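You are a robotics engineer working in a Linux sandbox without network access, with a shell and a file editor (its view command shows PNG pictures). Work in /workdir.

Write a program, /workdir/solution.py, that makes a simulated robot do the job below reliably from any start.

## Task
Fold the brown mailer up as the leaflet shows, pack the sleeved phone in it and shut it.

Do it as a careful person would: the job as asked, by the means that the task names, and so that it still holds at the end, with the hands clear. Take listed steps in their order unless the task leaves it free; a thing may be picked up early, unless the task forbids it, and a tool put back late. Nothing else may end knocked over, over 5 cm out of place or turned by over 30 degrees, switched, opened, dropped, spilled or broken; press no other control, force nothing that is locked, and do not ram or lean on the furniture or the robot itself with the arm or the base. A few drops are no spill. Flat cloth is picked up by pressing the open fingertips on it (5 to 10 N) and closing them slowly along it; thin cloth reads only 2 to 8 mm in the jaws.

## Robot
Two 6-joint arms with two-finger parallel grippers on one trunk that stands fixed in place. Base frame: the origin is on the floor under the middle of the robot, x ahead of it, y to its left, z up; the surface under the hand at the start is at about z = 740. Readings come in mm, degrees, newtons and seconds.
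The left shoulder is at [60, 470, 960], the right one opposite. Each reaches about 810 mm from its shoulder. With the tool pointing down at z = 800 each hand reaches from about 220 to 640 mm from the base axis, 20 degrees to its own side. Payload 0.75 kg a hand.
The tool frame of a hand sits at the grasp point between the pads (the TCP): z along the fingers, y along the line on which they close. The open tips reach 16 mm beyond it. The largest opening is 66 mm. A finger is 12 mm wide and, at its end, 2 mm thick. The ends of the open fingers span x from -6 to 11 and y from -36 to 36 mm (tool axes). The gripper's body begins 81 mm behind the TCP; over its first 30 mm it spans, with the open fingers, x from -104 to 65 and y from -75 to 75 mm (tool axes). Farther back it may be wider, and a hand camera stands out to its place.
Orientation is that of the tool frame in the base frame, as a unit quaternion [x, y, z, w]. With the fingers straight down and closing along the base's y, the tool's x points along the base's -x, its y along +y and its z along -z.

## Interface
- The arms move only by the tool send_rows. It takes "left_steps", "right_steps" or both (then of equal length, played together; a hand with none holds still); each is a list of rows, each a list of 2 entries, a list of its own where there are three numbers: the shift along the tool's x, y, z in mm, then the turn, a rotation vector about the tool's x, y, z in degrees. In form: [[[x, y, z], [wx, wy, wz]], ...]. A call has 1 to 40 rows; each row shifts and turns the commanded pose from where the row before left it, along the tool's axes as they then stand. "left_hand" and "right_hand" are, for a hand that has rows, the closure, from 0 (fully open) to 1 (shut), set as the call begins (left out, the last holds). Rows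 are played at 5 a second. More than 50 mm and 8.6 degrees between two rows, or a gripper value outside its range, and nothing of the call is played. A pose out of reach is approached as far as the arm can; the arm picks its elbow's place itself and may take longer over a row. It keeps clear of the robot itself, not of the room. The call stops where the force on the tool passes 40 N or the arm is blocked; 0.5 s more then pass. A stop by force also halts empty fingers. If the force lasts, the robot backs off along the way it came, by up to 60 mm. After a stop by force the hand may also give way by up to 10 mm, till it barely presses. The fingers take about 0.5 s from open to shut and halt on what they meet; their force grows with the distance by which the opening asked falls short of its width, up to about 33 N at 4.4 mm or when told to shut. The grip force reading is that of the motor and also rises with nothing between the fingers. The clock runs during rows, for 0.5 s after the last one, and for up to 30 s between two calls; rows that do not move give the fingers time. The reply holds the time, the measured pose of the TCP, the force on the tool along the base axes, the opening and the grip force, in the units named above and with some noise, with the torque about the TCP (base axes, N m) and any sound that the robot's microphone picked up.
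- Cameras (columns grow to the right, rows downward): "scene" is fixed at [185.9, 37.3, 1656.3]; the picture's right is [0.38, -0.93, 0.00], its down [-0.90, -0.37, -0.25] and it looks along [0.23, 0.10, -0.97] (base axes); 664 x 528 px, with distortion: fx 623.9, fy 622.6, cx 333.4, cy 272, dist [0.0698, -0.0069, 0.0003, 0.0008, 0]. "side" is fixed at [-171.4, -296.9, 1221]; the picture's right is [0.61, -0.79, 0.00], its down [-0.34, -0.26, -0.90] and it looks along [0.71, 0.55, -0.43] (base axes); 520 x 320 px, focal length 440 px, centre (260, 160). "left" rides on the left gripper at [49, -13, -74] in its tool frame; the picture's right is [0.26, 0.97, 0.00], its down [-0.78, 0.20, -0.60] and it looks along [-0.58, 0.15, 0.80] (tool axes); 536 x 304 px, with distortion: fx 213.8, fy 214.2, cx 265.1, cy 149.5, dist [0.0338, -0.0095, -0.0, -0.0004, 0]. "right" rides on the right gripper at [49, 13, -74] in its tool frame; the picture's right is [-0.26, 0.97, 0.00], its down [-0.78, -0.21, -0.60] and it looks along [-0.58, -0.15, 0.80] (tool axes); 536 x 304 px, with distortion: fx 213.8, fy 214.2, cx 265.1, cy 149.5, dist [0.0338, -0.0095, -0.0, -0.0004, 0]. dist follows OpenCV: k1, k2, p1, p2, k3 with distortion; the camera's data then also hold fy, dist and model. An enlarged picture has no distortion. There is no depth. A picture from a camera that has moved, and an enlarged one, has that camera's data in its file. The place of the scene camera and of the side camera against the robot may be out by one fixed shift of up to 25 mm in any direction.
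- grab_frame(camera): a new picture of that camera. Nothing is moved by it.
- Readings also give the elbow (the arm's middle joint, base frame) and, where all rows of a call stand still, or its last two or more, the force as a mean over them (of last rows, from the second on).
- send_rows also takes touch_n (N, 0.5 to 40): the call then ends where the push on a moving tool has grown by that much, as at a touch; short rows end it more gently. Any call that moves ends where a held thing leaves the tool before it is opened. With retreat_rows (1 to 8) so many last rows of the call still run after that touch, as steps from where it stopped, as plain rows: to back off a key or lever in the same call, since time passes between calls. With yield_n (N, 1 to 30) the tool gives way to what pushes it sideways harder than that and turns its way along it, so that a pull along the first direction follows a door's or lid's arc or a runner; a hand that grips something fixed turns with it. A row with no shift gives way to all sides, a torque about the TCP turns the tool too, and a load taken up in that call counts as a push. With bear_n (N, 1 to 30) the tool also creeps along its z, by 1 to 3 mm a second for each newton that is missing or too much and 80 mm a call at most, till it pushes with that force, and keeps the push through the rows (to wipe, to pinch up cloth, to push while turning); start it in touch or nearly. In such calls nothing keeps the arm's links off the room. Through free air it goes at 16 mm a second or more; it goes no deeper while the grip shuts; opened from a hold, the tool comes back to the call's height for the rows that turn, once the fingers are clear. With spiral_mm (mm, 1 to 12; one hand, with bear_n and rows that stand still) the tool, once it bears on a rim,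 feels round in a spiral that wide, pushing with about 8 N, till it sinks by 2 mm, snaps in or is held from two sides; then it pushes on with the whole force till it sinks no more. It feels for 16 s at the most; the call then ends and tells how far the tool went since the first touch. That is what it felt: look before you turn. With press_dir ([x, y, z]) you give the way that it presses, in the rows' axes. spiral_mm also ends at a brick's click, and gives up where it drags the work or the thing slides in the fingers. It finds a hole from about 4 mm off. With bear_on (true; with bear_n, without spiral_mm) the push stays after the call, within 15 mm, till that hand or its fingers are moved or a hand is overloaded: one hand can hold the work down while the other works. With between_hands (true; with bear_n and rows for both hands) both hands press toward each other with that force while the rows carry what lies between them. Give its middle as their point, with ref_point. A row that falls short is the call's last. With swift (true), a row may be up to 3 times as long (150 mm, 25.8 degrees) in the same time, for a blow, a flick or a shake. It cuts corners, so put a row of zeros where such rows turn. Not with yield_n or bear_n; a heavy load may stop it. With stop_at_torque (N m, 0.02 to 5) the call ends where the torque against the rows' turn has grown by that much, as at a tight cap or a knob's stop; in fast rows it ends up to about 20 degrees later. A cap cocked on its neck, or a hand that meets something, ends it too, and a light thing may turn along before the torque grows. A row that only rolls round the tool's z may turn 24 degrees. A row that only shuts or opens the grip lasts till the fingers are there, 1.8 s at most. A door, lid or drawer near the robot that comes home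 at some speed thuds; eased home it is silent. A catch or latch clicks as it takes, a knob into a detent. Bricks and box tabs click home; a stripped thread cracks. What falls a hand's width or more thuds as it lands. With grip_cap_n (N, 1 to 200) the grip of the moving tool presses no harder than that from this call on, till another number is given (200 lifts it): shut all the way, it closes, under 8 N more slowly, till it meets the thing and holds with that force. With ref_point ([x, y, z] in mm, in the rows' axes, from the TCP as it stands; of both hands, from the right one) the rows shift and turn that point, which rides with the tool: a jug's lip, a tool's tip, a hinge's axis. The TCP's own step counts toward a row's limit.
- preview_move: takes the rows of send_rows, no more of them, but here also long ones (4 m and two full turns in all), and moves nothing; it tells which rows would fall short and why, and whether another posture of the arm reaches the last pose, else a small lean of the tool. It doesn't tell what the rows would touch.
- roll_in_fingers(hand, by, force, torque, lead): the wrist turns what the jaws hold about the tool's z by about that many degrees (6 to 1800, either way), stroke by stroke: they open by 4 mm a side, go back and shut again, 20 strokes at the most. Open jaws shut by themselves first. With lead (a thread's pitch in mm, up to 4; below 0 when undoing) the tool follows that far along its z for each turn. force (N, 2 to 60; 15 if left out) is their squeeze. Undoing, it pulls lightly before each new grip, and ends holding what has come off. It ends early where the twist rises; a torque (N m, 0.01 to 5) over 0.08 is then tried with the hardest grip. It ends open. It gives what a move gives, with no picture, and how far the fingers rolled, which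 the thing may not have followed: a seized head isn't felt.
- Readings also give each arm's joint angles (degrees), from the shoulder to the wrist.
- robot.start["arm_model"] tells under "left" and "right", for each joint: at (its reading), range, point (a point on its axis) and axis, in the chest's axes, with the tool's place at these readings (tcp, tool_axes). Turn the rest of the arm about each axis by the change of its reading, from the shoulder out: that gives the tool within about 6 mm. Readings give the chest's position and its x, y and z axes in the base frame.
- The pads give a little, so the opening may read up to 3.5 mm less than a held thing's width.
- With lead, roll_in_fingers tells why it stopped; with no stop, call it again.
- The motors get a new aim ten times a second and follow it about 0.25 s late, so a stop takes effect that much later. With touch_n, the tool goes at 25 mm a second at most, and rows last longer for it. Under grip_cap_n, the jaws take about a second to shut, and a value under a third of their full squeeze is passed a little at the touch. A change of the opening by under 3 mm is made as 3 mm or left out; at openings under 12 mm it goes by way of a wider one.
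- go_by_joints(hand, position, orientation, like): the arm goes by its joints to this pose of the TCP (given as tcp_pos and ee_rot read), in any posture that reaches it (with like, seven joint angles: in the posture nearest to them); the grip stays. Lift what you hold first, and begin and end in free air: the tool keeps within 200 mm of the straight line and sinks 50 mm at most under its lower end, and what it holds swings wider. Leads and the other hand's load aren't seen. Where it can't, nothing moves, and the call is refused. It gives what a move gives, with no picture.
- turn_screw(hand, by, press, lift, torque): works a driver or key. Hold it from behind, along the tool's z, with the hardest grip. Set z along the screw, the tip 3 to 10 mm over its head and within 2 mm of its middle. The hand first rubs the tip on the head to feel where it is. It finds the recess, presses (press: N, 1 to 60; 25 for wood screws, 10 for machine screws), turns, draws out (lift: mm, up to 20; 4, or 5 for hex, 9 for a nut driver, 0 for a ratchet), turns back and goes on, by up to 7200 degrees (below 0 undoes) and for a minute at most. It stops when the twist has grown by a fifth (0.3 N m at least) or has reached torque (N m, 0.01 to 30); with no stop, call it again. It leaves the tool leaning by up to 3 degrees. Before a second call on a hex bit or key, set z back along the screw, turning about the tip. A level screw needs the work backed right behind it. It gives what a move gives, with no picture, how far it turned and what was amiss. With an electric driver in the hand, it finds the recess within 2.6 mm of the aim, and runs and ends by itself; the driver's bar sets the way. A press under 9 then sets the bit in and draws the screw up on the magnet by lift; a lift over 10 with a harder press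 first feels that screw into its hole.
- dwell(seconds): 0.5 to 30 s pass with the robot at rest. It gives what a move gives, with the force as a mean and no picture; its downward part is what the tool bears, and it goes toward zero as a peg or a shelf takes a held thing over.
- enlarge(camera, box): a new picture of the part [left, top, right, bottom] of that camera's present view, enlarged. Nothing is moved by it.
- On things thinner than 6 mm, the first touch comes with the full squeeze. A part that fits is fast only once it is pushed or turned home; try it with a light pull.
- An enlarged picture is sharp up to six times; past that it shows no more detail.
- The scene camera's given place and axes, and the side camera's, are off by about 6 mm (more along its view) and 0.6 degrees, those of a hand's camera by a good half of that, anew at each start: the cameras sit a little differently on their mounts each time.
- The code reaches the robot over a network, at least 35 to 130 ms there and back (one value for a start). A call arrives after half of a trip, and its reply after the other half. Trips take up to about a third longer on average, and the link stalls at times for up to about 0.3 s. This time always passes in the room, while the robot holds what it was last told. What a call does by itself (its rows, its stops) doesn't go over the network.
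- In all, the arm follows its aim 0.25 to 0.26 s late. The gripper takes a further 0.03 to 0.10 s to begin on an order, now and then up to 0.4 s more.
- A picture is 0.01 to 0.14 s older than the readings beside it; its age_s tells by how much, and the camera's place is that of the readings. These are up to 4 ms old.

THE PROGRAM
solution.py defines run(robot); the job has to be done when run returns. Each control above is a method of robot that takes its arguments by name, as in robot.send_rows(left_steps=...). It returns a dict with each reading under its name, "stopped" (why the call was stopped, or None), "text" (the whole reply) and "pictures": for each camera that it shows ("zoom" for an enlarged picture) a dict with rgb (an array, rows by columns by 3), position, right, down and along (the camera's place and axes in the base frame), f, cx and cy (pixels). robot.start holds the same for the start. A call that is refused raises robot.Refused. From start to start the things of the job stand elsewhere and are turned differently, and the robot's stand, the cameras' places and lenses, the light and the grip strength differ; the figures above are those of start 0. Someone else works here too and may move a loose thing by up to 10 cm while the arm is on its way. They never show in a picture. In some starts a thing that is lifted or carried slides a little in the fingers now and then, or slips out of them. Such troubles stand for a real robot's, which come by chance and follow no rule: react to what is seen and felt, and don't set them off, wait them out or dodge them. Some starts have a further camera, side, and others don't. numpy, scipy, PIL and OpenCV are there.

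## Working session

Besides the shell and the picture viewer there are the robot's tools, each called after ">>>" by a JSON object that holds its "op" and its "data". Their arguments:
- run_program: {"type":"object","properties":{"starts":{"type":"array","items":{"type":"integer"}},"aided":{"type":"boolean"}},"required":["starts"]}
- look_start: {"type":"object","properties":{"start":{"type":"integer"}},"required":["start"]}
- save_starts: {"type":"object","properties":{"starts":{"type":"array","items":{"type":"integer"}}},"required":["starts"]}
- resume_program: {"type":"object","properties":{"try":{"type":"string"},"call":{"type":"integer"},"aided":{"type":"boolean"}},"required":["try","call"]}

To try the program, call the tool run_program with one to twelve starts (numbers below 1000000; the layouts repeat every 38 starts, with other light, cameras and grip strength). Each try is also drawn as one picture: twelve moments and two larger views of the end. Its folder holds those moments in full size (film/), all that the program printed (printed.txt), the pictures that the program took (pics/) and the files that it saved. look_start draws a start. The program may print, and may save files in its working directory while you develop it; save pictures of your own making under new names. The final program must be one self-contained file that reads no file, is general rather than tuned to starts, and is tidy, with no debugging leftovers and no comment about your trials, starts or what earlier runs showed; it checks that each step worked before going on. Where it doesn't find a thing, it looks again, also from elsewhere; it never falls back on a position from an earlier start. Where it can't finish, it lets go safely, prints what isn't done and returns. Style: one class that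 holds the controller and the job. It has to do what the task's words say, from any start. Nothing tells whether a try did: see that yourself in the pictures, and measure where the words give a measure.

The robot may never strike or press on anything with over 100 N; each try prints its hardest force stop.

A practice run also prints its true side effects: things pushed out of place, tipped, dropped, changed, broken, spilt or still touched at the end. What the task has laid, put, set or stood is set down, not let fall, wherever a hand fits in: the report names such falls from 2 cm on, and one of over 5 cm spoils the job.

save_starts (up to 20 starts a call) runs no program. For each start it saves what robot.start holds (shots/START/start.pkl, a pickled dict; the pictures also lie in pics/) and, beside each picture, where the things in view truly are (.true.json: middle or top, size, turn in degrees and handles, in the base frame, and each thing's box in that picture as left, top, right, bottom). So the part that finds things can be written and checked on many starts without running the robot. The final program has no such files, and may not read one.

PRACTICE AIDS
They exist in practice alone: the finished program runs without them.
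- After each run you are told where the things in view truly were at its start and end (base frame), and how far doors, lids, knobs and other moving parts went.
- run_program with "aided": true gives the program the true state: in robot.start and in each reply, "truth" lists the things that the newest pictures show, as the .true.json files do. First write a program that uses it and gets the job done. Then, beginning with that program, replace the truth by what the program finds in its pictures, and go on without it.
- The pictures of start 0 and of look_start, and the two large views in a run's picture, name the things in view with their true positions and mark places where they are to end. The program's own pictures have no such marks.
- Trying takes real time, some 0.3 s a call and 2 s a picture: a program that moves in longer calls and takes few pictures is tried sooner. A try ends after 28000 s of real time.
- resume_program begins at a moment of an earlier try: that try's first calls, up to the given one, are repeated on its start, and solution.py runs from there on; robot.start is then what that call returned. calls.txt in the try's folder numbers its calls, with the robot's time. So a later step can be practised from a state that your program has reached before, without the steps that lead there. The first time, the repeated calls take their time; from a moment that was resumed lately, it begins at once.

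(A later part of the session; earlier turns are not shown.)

>>> {"op": "run_program", "data": {"starts": [51,52,53,54], "aided": true}}

```text
start 51: the program ran to its end; ended at 2113 s after 1057 calls; force stops 0; side effects: none; picture: runs/092_start51/film.png
truly, at the start (base frame, mm): brown mailer middle [407.0, 203.0, 741.0], turned 3.0 degrees; sleeved phone middle [377.0, -68.0, 756.0], turned 115.0 degrees; brown mailer inside top [407.0, 207.0, 743.0], turned 3.0 degrees; brown mailer lid middle [400.0, 355.0, 741.0], turned to -0.0 degrees (shut 90.0, open 0.0); brown mailer back wall middle [403.0, 280.0, 741.0], turned to -0.0 degrees (shut 90.0, open 0.0); blue parts tray middle [377.0, -68.0, 745.0], turned 115.0 degrees; brown mailer tuck flap middle [396.0, 426.0, 741.0], turned to -0.0 degrees (shut 90.0, open 0.0); brown mailer right lid wing middle [497.0, 362.0, 741.0], turned to 0.0 degrees (shut 90.0, open 0.0); brown mailer left lid wing middle [302.0, 352.0, 741.0], turned to 0.0 degrees (shut 90.0, open 0.0); brown mailer right back ear middle [516.0, 284.0, 741.0], turned to 0.0 degrees (shut 90.0, open 0.0); brown mailer left back ear middle [291.0, 273.0, 741.0], turned to 0.0 degrees (shut 90.0, open 0.0); brown mailer left front ear middle [298.0, 122.0, 741.0], turned to -0.0 degrees (shut 90.0, open 0.0); brown mailer right outer wall middle [523.0, 209.0, 741.0], turned to 0.0 degrees (shut 90.0, open 0.0); brown mailer left outer wall middle [292.0, 197.0, 741.0], turned to 0.0 degrees (shut 90.0, open 0.0); brown mailer right wall top middle [549.0, 211.0, 741.0], turned to 0.0 degrees (shut 90.0, open 0.0); brown mailer left wall top middle [266.0, 196.0, 741.0], turned to 0.0 degrees (shut 90.0, open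 0.0)
truly, at the end (base frame, mm): brown mailer middle [374.0, 187.0, 741.0], turned -89.0 degrees; sleeved phone middle [383.0, 191.0, 755.0], turned 180.0 degrees; brown mailer inside top [378.0, 187.0, 743.0], turned -89.0 degrees; brown mailer left wall top middle [371.0, 277.0, 787.0], turned to 80.4 degrees (shut 90.0, open 0.0); brown mailer left front ear middle [340.0, 276.0, 763.0], turned to 89.5 degrees (shut 90.0, open 0.0); brown mailer left lid wing middle [371.0, 268.0, 768.0], turned to 93.6 degrees (shut 90.0, open 0.0); brown mailer left inner wall middle [371.0, 273.0, 766.0], turned to 98.6 degrees (shut 90.0, open 0.0); brown mailer left outer wall middle [371.0, 281.0, 764.0], turned to 89.4 degrees (shut 90.0, open 0.0); brown mailer front wall middle [319.0, 186.0, 764.0], turned to 89.4 degrees (shut 90.0, open 0.0); brown mailer tuck flap middle [323.0, 186.0, 763.0], turned to 87.9 degrees (shut 90.0, open 0.0); brown mailer lid middle [374.0, 187.0, 784.0], turned to 91.5 degrees (shut 90.0, open 0.0); brown mailer left back ear middle [402.0, 278.0, 762.0], turned to 89.5 degrees (shut 90.0, open 0.0); brown mailer back wall middle [427.0, 188.0, 764.0], turned to 91.0 degrees (shut 90.0, open 0.0); brown mailer right wall top middle [376.0, 97.0, 786.0], turned to 93.6 degrees (shut 90.0, open 0.0); brown mailer right front ear middle [345.0, 96.0, 763.0], turned to 89.4 degrees (shut 90.0, open 0.0); brown mailer right lid wing middle [375.0, 105.0, 768.0], turned to 91.0 degrees (shut 90.0, open 0.0)
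truly, parts that move: brown mailer lid turns from 90 (shut) to 0 (open) degrees: -0 at the start, -4.4 to 91.5 on the way, 91.5 at the end; brown mailer back wall turns from 90 (shut) to 0 (open) degrees: -0 at the start, -0.1 to 148.5 on the way, 91 at the end; brown mailer tuck flap turns from 90 (shut) to 0 (open) degrees: -0 at the start, -0 to 108.4 on the way, 87.9 at the end; brown mailer right lid wing turns from 90 (shut) to 0 (open) degrees: 0 at the start, 0 to 160 on the way, 91 at the end; brown mailer left lid wing turns from 90 (shut) to 0 (open) degrees: 0 at the start, 0 to 162.8 on the way, 93.6 at the end; brown mailer right back ear turns from 90 (shut) to 0 (open) degrees: 0 at the start, -28.9 to 144.8 on the way, 89.5 at the end; brown mailer left back ear turns from 90 (shut) to 0 (open) degrees: 0 at the start, -28.9 to 145.6 on the way, 89.5 at the end; brown mailer left front ear turns from 90 (shut) to 0 (open) degrees: -0 at the start, -21.7 to 149 on the way, 89.5 at the end
['STEP lay the blank ready 1', 'STEP lift the tuck flap 1', 'STEP lift the tuck flap 2', 'STEP lift the tuck flap 3'] 1089

start 52: the program ran to its end; ended at 1936 s after 1007 calls; force stops 0; side effects: none; picture: runs/092_start52/film.png
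truly, at the start (base frame, mm): brown mailer middle [387.0, 201.0, 741.0], turned 13.0 degrees; sleeved phone middle [362.0, -58.0, 756.0], turned 106.0 degrees; brown mailer inside top [386.0, 205.0, 743.0], turned 13.0 degrees; blue parts tray middle [362.0, -58.0, 745.0], turned 106.0 degrees; brown mailer left front ear middle [294.0, 102.0, 741.0], turned to -0.0 degrees (shut 90.0, open 0.0); brown mailer front wall middle [404.0, 127.0, 741.0], turned to 0.0 degrees (shut 90.0, open 0.0); brown mailer left outer wall middle [274.0, 174.0, 741.0], turned to 0.0 degrees (shut 90.0, open 0.0); brown mailer left wall top middle [248.0, 168.0, 741.0], turned to 0.0 degrees (shut 90.0, open 0.0); brown mailer left inner wall middle [224.0, 163.0, 741.0], turned to 0.0 degrees (shut 90.0, open 0.0); brown mailer right lid wing middle [447.0, 372.0, 741.0], turned to 0.0 degrees (shut 90.0, open 0.0); brown mailer lid middle [352.0, 348.0, 741.0], turned to -0.0 degrees (shut 90.0, open 0.0); brown mailer right front ear middle [514.0, 153.0, 741.0], turned to -0.0 degrees (shut 90.0, open 0.0); brown mailer back wall middle [369.0, 275.0, 741.0], turned to -0.0 degrees (shut 90.0, open 0.0); brown mailer tuck flap middle [336.0, 418.0, 741.0], turned to -0.0 degrees (shut 90.0, open 0.0); brown mailer right back ear middle [479.0, 300.0, 741.0], turned to 0.0 degrees (shut 90.0, open 0.0); brown mailer left lid wing middle [256.0, 328.0, 741.0], turned to 0.0 degrees (shut 90.0, open 0.0)
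truly, at the end (base frame, mm): brown mailer middle [374.0, 187.0, 741.0], turned -89.0 degrees; sleeved phone middle [383.0, 187.0, 755.0], turned -180.0 degrees; brown mailer inside top [378.0, 188.0, 743.0], turned -89.0 degrees; brown mailer left wall top middle [373.0, 278.0, 787.0], turned to 80.7 degrees (shut 90.0, open 0.0); brown mailer left front ear middle [342.0, 277.0, 763.0], turned to 89.5 degrees (shut 90.0, open 0.0); brown mailer left lid wing middle [372.0, 269.0, 768.0], turned to 91.5 degrees (shut 90.0, open 0.0); brown mailer left inner wall middle [373.0, 274.0, 766.0], turned to 98.3 degrees (shut 90.0, open 0.0); brown mailer left outer wall middle [373.0, 281.0, 764.0], turned to 89.4 degrees (shut 90.0, open 0.0); brown mailer front wall middle [320.0, 186.0, 764.0], turned to 89.3 degrees (shut 90.0, open 0.0); brown mailer tuck flap middle [323.0, 186.0, 763.0], turned to 87.9 degrees (shut 90.0, open 0.0); brown mailer lid middle [375.0, 187.0, 784.0], turned to 91.5 degrees (shut 90.0, open 0.0); brown mailer left back ear middle [403.0, 278.0, 762.0], turned to 89.5 degrees (shut 90.0, open 0.0); brown mailer back wall middle [428.0, 188.0, 764.0], turned to 91.0 degrees (shut 90.0, open 0.0); brown mailer right wall top middle [376.0, 97.0, 786.0], turned to 93.7 degrees (shut 90.0, open 0.0); brown mailer right front ear middle [345.0, 97.0, 763.0], turned to 89.4 degrees (shut 90.0, open 0.0); brown mailer right lid wing middle [375.0, 105.0, 768.0], turned to 89.3 degrees (shut 90.0, open 0.0)
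truly, parts that move: brown mailer left front ear turns from 90 (shut) to 0 (open) degrees: -0 at the start, -24.9 to 151.7 on the way, 89.5 at the end; brown mailer front wall turns from 90 (shut) to 0 (open) degrees: 0 at the start, -0.3 to 144.9 on the way, 89.3 at the end; brown mailer left outer wall turns from 90 (shut) to 0 (open) degrees: 0 at the start, -0.2 to 90.6 on the way, 89.4 at the end; brown mailer left wall top turns from 90 (shut) to 0 (open) degrees: 0 at the start, -0.6 to 98.8 on the way, 80.7 at the end; brown mailer left inner wall turns from 90 (shut) to 0 (open) degrees: 0 at the start, 0 to 109.9 on the way, 98.3 at the end; brown mailer right lid wing turns from 90 (shut) to 0 (open) degrees: 0 at the start, 0 to 161.1 on the way, 89.3 at the end; brown mailer lid turns from 90 (shut) to 0 (open) degrees: -0 at the start, -5.5 to 91.5 on the way, 91.5 at the end; brown mailer right front ear turns from 90 (shut) to 0 (open) degrees: -0 at the start, -24.9 to 147.1 on the way, 89.4 at the end
['STEP lay the blank ready 1'] 1013

start 53: the program ran to its end; ended at 2169 s after 1124 calls; force stops 0; side effects: none; picture: runs/092_start53/film.png
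truly, at the start (base frame, mm): brown mailer middle [343.0, 193.0, 741.0], turned 180.0 degrees; sleeved phone middle [375.0, -148.0, 756.0], turned -93.0 degrees; brown mailer inside top [342.0, 189.0, 743.0], turned 180.0 degrees; brown mailer tuck flap middle [341.0, -30.0, 741.0], turned to -0.0 degrees (shut 90.0, open 0.0); brown mailer lid middle [341.0, 42.0, 741.0], turned to -0.0 degrees (shut 90.0, open 0.0); blue parts tray middle [375.0, -148.0, 745.0], turned -93.0 degrees; brown mailer left lid wing middle [439.0, 39.0, 741.0], turned to 0.0 degrees (shut 90.0, open 0.0); brown mailer front wall middle [343.0, 269.0, 741.0], turned to 0.0 degrees (shut 90.0, open 0.0); brown mailer right lid wing middle [243.0, 41.0, 741.0], turned to 0.0 degrees (shut 90.0, open 0.0); brown mailer left front ear middle [456.0, 267.0, 741.0], turned to -0.0 degrees (shut 90.0, open 0.0); brown mailer back wall middle [342.0, 117.0, 741.0], turned to -0.0 degrees (shut 90.0, open 0.0); brown mailer left outer wall middle [459.0, 192.0, 741.0], turned to -0.0 degrees (shut 90.0, open 0.0); brown mailer left wall top middle [484.0, 192.0, 741.0], turned to 0.0 degrees (shut 90.0, open 0.0); brown mailer left back ear middle [455.0, 117.0, 741.0], turned to 0.0 degrees (shut 90.0, open 0.0); brown mailer left inner wall middle [510.0, 192.0, 741.0], turned to 0.0 degrees (shut 90.0, open 0.0); brown mailer right front ear middle [230.0, 269.0, 741.0], turned to -0.0 degrees (shut 90.0, open 0.0)
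truly, at the end (base frame, mm): brown mailer middle [356.0, 81.0, 741.0], turned -88.0 degrees; sleeved phone middle [362.0, 83.0, 755.0], turned 2.0 degrees; brown mailer inside top [360.0, 81.0, 743.0], turned -88.0 degrees; brown mailer left wall top middle [352.0, 171.0, 787.0], turned to 82.5 degrees (shut 90.0, open 0.0); brown mailer left front ear middle [321.0, 170.0, 763.0], turned to 89.4 degrees (shut 90.0, open 0.0); brown mailer left outer wall middle [352.0, 175.0, 764.0], turned to 89.4 degrees (shut 90.0, open 0.0); brown mailer left inner wall middle [352.0, 168.0, 765.0], turned to 96.5 degrees (shut 90.0, open 0.0); brown mailer left lid wing middle [352.0, 163.0, 768.0], turned to 91.5 degrees (shut 90.0, open 0.0); brown mailer left back ear middle [382.0, 173.0, 762.0], turned to 89.5 degrees (shut 90.0, open 0.0); blue parts tray middle [379.0, -146.0, 745.0], turned -93.0 degrees; brown mailer front wall middle [301.0, 79.0, 764.0], turned to 89.3 degrees (shut 90.0, open 0.0); brown mailer tuck flap middle [305.0, 79.0, 763.0], turned to 88.0 degrees (shut 90.0, open 0.0); brown mailer lid middle [356.0, 81.0, 784.0], turned to 91.4 degrees (shut 90.0, open 0.0); brown mailer back wall middle [409.0, 84.0, 764.0], turned to 91.1 degrees (shut 90.0, open 0.0); brown mailer right wall top middle [360.0, -9.0, 787.0], turned to 88.7 degrees (shut 90.0, open 0.0); brown mailer right front ear middle [328.0, -10.0, 763.0], turned to 89.4 degrees (shut 90.0, open 0.0)
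truly, parts that move: brown mailer tuck flap turns from 90 (shut) to 0 (open) degrees: -0 at the start, -0 to 102.2 on the way, 88 at the end; brown mailer lid turns from 90 (shut) to 0 (open) degrees: -0 at the start, -6 to 91.4 on the way, 91.4 at the end; brown mailer left lid wing turns from 90 (shut) to 0 (open) degrees: 0 at the start, 0 to 161 on the way, 91.5 at the end; brown mailer front wall turns from 90 (shut) to 0 (open) degrees: 0 at the start, -0.1 to 145.2 on the way, 89.3 at the end; brown mailer right lid wing turns from 90 (shut) to 0 (open) degrees: 0 at the start, 0 to 168.3 on the way, 90.9 at the end; brown mailer left front ear turns from 90 (shut) to 0 (open) degrees: -0 at the start, -25.6 to 150.4 on the way, 89.4 at the end; brown mailer back wall turns from 90 (shut) to 0 (open) degrees: -0 at the start, -0.1 to 148.1 on the way, 91.1 at the end; brown mailer left outer wall turns from 90 (shut) to 0 (open) degrees: -0 at the start, -0.2 to 90.6 on the way, 89.4 at the end
['STEP lay the blank ready 1', 'STEP lay the blank ready 2', 'STEP lay the blank ready 3', 'STEP lift the tuck flap 1', 'STEP lift the tuck flap 2', 'STEP lift the tuck flap 3'] 1130

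start 54: the program ran to its end; ended at 2298 s after 1165 calls; force stops 0; side effects: none; picture: runs/092_start54/film.png
truly, at the start (base frame, mm): brown mailer middle [486.0, 93.0, 741.0], turned 40.0 degrees; sleeved phone middle [432.0, -189.0, 756.0], turned -63.0 degrees; brown mailer inside top [483.0, 96.0, 743.0], turned 40.0 degrees; brown mailer left lid wing middle [312.0, 147.0, 741.0], turned to 0.0 degrees (shut 90.0, open 0.0); brown mailer left back ear middle [351.0, 78.0, 741.0], turned to 0.0 degrees (shut 90.0, open 0.0); brown mailer left inner wall middle [358.0, -15.0, 741.0], turned to 0.0 degrees (shut 90.0, open 0.0); brown mailer left wall top middle [378.0, 2.0, 741.0], turned to 0.0 degrees (shut 90.0, open 0.0); brown mailer lid middle [388.0, 209.0, 741.0], turned to -0.0 degrees (shut 90.0, open 0.0); brown mailer left front ear middle [448.0, -37.0, 741.0], turned to -0.0 degrees (shut 90.0, open 0.0); blue parts tray middle [433.0, -189.0, 745.0], turned -63.0 degrees; brown mailer back wall middle [437.0, 152.0, 741.0], turned to -0.0 degrees (shut 90.0, open 0.0); brown mailer left outer wall middle [397.0, 18.0, 741.0], turned to 0.0 degrees (shut 90.0, open 0.0); brown mailer tuck flap middle [342.0, 264.0, 741.0], turned to -0.0 degrees (shut 90.0, open 0.0); brown mailer right lid wing middle [462.0, 274.0, 741.0], turned to 0.0 degrees (shut 90.0, open 0.0); brown mailer right back ear middle [524.0, 224.0, 741.0], turned to 0.0 degrees (shut 90.0, open 0.0); brown mailer front wall middle [535.0, 35.0, 741.0], turned to 0.0 degrees (shut 90.0, open 0.0)
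truly, at the end (base frame, mm): brown mailer middle [368.0, 69.0, 741.0], turned -87.0 degrees; sleeved phone middle [377.0, 68.0, 755.0], turned 5.0 degrees; brown mailer inside top [372.0, 69.0, 743.0], turned -87.0 degrees; brown mailer left wall top middle [363.0, 159.0, 787.0], turned to 80.8 degrees (shut 90.0, open 0.0); brown mailer left front ear middle [332.0, 157.0, 763.0], turned to 89.5 degrees (shut 90.0, open 0.0); brown mailer left outer wall middle [363.0, 163.0, 764.0], turned to 89.4 degrees (shut 90.0, open 0.0); brown mailer left inner wall middle [363.0, 156.0, 766.0], turned to 98.2 degrees (shut 90.0, open 0.0); brown mailer left lid wing middle [363.0, 150.0, 768.0], turned to 92.7 degrees (shut 90.0, open 0.0); brown mailer left back ear middle [393.0, 161.0, 762.0], turned to 89.5 degrees (shut 90.0, open 0.0); blue parts tray middle [431.0, -190.0, 745.0], turned -62.0 degrees; brown mailer front wall middle [314.0, 66.0, 764.0], turned to 89.4 degrees (shut 90.0, open 0.0); brown mailer tuck flap middle [317.0, 66.0, 763.0], turned to 87.9 degrees (shut 90.0, open 0.0); brown mailer lid middle [369.0, 69.0, 784.0], turned to 91.5 degrees (shut 90.0, open 0.0); brown mailer back wall middle [421.0, 72.0, 764.0], turned to 91.0 degrees (shut 90.0, open 0.0); brown mailer right wall top middle [373.0, -21.0, 787.0], turned to 88.9 degrees (shut 90.0, open 0.0); brown mailer right front ear middle [342.0, -22.0, 763.0], turned to 89.4 degrees (shut 90.0, open 0.0)
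truly, parts that move: brown mailer left lid wing turns from 90 (shut) to 0 (open) degrees: 0 at the start, 0 to 168.9 on the way, 92.7 at the end; brown mailer left back ear turns from 90 (shut) to 0 (open) degrees: 0 at the start, -27.8 to 147.9 on the way, 89.5 at the end; brown mailer left inner wall turns from 90 (shut) to 0 (open) degrees: 0 at the start, 0 to 111.1 on the way, 98.2 at the end; brown mailer left wall top turns from 90 (shut) to 0 (open) degrees: 0 at the start, -0.6 to 98.7 on the way, 80.8 at the end; brown mailer lid turns from 90 (shut) to 0 (open) degrees: -0 at the start, -3.5 to 91.5 on the way, 91.5 at the end; brown mailer left front ear turns from 90 (shut) to 0 (open) degrees: -0 at the start, -27.4 to 153.9 on the way, 89.5 at the end; brown mailer back wall turns from 90 (shut) to 0 (open) degrees: -0 at the start, -0.1 to 147.7 on the way, 91 at the end; brown mailer left outer wall turns from 90 (shut) to 0 (open) degrees: 0 at the start, -0.3 to 90.6 on the way, 89.4 at the end
['STEP lay the blank ready 1', 'STEP lay the blank ready 2', 'STEP lift the front wall 1', 'STEP lift the front wall 2', 'STEP lift the front wall 3', 'STEP lift the tuck flap 1', 'STEP lift the tuck flap 2', 'STEP lift the tuck flap 3', 'STEP lift the tuck flap 4'] 1174
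```

```bash
cd /workdir/runs; cat 092_start54/out.txt | cut -c1-230
```

```text
adjust 0.35 [-0.8 -0.3  0.2  2.   0.9 -3.   1.2 -2.9 -4.2 -0.  -0.1  0.  -1.6 -0.1  0.2  4.   1.5 -0.4 -2.2  0.5 -4.4 -0.2  0.5  0.4 -6.8 -7.  -0.3]
GAUGE [-3.3 -0.9] -0.36
tray [ 428. -188.] 116.0 0.76
  true [0.1 0.5] 0
STEP slide the tray aside 0
phone [ 428. -186.] 120.0 0.7
tray [ 400. -320.] 116.0 0.75
  true [-0.1  1.3] 0
STEP lay the blank ready 0
STEP lay the blank ready 1
STEP lay the blank ready 2
shot left 0.42
adjust 0.43 [-1.  -0.2  0.3  2.   0.9 -3.   1.4 -2.7 -4.9 -0.1 -0.1  0.  -1.5 -0.2  0.1  4.   1.5 -0.5 -2.  -0.1 -2.9 -0.3  0.5  0.4 -5.6 -5.8 -0.2  0.8  1.4 -0.1]
GAUGE [-2.   0.9] -0.22
DUMP prepare 198
STEP lift the front wall 0
LOOK1 0.98 [345.  17.] 1.0 e[-1.1  0.4] 0.1 front 0/0
STEP lift the front wall 1
LOOK2 0.98 [345.  20.] 0.2 e[-1.1  0.1] 0.1 front 0/0
STEP lift the front wall 2
LOOK3 0.98 [346.  26.] -0.4 e[-1.2  0.4] 0.1 front 0/0
STEP lift the front wall 3
LOOK4 0.98 [347.  29.] -0.4 e[-1.3 -0.2] -0.1 front 16/17
STEP lift the tuck flap 0
LOOK5 0.98 [345.  28.] -0.4 e[-1.2  0.2] 0.1 tuck -0/0
STEP lift the tuck flap 1
LOOK6 0.98 [341.  23.] -1.2 e[-1.4 -0.2] -0.1 tuck 0/0
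STEP lift the tuck flap 2
LOOK7 0.98 [343.  22.] -0.8 e[-1.1 -0.4] 0.1 tuck 0/0
STEP lift the tuck flap 3
LOOK8 0.98 [341.  20.] -0.6 e[-1.5 -0.3] -0.2 tuck -0/0
STEP lift the tuck flap 4
LOOK9 0.98 [341.  18.] -0.8 e[-1.3  0. ] 0.0 tuck 16/16
STEP raise the front wall 0
LOOK10 0.97 [343.  16.] -0.5 e[-1.6  0.1] -0.3 front 94/87 Lfe -21/-13 Rfe -15
STEP lift the back wall 0
LOOK11 0.96 [342.  17.] -0.8 e[-1.7  0.8] -0.3 front 93/87 back 47/46 Lfe -20/-13
STEP raise the back wall 0
STEP move the mailer 0
LOOK12 0.98 [319.  67.] -89.8 e[ 0.5 -1.7] 0.2 front 86/87 Lfe -20/-13
LOOK13 0.93 [311.  68.] -86.8 e[ 0.9 -2.6] 0.3 back 89 Lfe -20/-13 Lbe -14/-12 Rbe -13
DUMP raise_walls 509
STEP fold the right back ear 0
STEP move the mailer 0
LOOK14 0.96 [364.  16.] -89.4 e[ 0.8 -1.8] 0.1 Lfe -13/-13
LOOK15 0.97 [365.  14.] -89.3 e[ 0.6 -1.7] 0.2 back 83 Rbe 84/82
STEP fold the right front ear 0
LOOK16 0.97 [369.  11.] -89.1 e[ 0.6 -1.5] -0.1 front 80 Rfe 90/89
STEP fold the left back ear 0
LOOK17 0.97 [370.  13.] -89.3 e[ 0.7 -1.5] -0.0 Lbe 85/85
STEP fold the left front ear 0
LOOK18 1.00 [372.  14.] -89.5 e[ 0.6 -1.4] 0.0 Lfe 91/91
DUMP fold_ears 648
STEP lift the right side flap 0
STEP move the mailer 0
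LOOK19 0.98 [344.  39.] -90.2 e[ 0.9 -1.7] 0.1 front 87
STOP stopped in row 3 (right hand): the held thing left the tool; the comma
LOOK20 0.98 [344.  42.] -89.9 e[ 1. -2.] -0.2 Router -1 Rtop 3/0 Rinner 14/17
STEP raise the right side wall 0
LOOK21 0.95 [345.  40.] -90.0 e[ 0.5 -2. ] -0.1 back 86 Router 50/50 Rtop 39/52 Rinner 39/25
STEP latch the right side wall 0
rocked pt [91.1 -7.7 14.6] err [ 1.8  0.3 -1.4] w 9.4 g 14.9 F [-5.4  2.7 -1.5] oF [-3.7 -3.6 23. ] {'Rinner': 108.7, 'Rfe': 89.5, 'Router': 89.9, 'Rtop': 71.4, 'Lbe': 84.9, 'Lfe': 90.4, 'Rbe': 89.5, 'front': 87.0} [350.0, 38.0, 7
HEARD click, click
pulled pt [91.8 -8.  10.8] err [ 1.9 -0.  -4.2] w 8.8 g 12.1 F [ 1.1 -0.8 14.7] oF [-3.8 -3.3 21.6] {'Rinner': 101.0, 'Rtop': 79.5} [350.0, 38.0, 741.0] -90.0 0
pulled pt [92.3 -8.2  8.7] err [ 2.4 -0.2 -6.3] w 9.0 g 8.3 F [-3.6  2.8 11.2] oF [-3.3 -3.8 21.4] {} [350.0, 38.0, 741.0] -90.0 0
LOOK22 0.98 [346.  38.] -89.8 e[ 0.7 -1.8] 0.4 Router 95/89 Rtop 108/88 Rinner 39
STEP lift the left side flap 0
STEP move the mailer 0
LOOK23 0.98 [347.   1.] -89.5 e[ 1.1 -1.3] 0.0 
LOOK24 0.98 [346.  -1.] -89.8 e[ 1.4 -1.8] 0.2 Louter 2/-0 Ltop -21/-0 Linner 34/17
STEP raise the left side wall 0
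LOOK25 0.98 [347.   1.] -89.7 e[ 1.1 -1.8] 0.2 Louter 52/51 Ltop 54/56 Linner 23/20
STEP latch the left side wall 0
STOP stopped in row 2 (left hand): the held thing left the tool; the comman
rocked pt [-88.9  -4.5  23.2] err [0.4 3.5 7.2] w 14.7 g 13.6 F [ 1.3  1.4 -2.9] oF [ 0.1  0.1 11.5] {'Ltop': 80.9, 'Linner': 85.9, 'Louter': 88.5, 'Rtop': 89.7, 'Rinner': 90.7, 'Lbe': 89.4, 'front': 89.4} [352.0, 1.0, 741.0] -90.
rocked pt [-90.4  -1.4  23.7] err [-1.1  6.6  7.7] w 9.4 g 17.2 F [ 1.5  5.  -1.3] oF [ 2.  -0.3 13.2] {'Ltop': 68.9, 'Linner': 111.1, 'Louter': 90.0} [354.0, 1.0, 741.0] -91.0 0
HEARD click, click
pulled pt [-90.4  -2.   20.2] err [-0.5  6.   5.2] w 9.0 g 12.4 F [ 0.   3.7 14.5] oF [ 1.3  0.5 11.8] {'Linner': 101.0, 'Ltop': 79.5} [354.0, 1.0, 741.0] -91.0 0
pulled pt [-90.9  -3.1  17.4] err [-1.   4.9  2.4] w 9.1 g 9.2 F [-1.1  2.4 10.7] oF [ 1.3  0.6 11.6] {} [354.0, 1.0, 741.0] -90.0 0
LOOK26 0.98 [350.   2.] -90.8 e[ 0.2 -1.2] -0.1 Louter 89/89 Ltop 125/81 Linner 46/98
DUMP fold_sides 909
phone [ 404. -324.] 114.0 0.74
STEP pack the phone 0
STEP move the mailer 0
LOOK27 0.98 [363.  -7.] -90.2 e[ 0.3 -1.4] -0.0 Ltop 90/81 Linner 90/98
phone [ 400. -320.] 116.0 0.7
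  true [-1.7  0.3] -1
LOOK28 0.98 [359.  -7.] -90.6 e[ 0.4 -1.2] -0.1 Ltop 90/81 Linner 90/98
phone [362.   0.] 6.0 0.68
DUMP pack_phone 958
STEP bend the left wing 0
LOOK29 0.98 [354.  -6.] -90.4 e[ 0.1 -1.2] 0.1 Ltop 90/81 Linner 90/98 Lwing 96/93
STEP bend the right wing 0
LOOK30 0.97 [351.  -7.] -90.7 e[ 0.4 -1. ] 0.2 Ltop 90/81 Linner 90/98 Rwing 87/92
LOOK31 0.98 [351.  -7.] -90.6 e[ 0.3 -1.1] 0.2 lid -3 tuck 10 Ltop 90/81 Linner 90/98 Rwing 87/92
STEP bend the tuck flap 0
STEP move the mailer 0
LOOK32 0.97 [369.  -8.] -89.9 e[ 0.2 -1.3] 0.0 Ltop 90/81 Linner 90/98 Rwing 86/92
LOOK33 0.97 [369.  -8.] -89.0 e[ 0.2 -1.3] 0.0 lid -1 tuck 51 Ltop 90/81 Linner 90/98 Rwing 87/92
STEP lower the lid 0
LOOK34 0.98 [369.  -8.] -89.1 e[ 0.6 -0.9] -0.1 lid 37 Ltop 90/81 Linner 90/98 Rwing 85/92
STEP shut the lid 0
LOOK35 0.96 [364.  -7.] -87.5 e[-1.3 -0.9] -0.1 lid 40/41 Ltop 90/81 Linner 90/98 Rwing 85/92
STOP stopped in row 3 (right hand): the held thing left the tool; the comma
LOOK36 0.99 [364.  -8.] -87.2 e[ 0.1 -1.4] -0.1 lid 90 tuck 85 Ltop 90/81 Linner 90/98 Rwing 85/92
DUMP shut_lid 1123
STEP slide the mailer aside 0
LOOK37 0.99 [365.  70.] -87.1 e[-0.1 -1.5] 0.1 Ltop 90/81 Linner 90/98
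tray [ 400. -318.] 116.0 0.86
  true [-1.8  1.3] 0
STEP slide the tray back 0
tray [ 428. -190.] 116.0 0.86
  true [-0.2  0.4] -1
DUMP return_tray 1165
```

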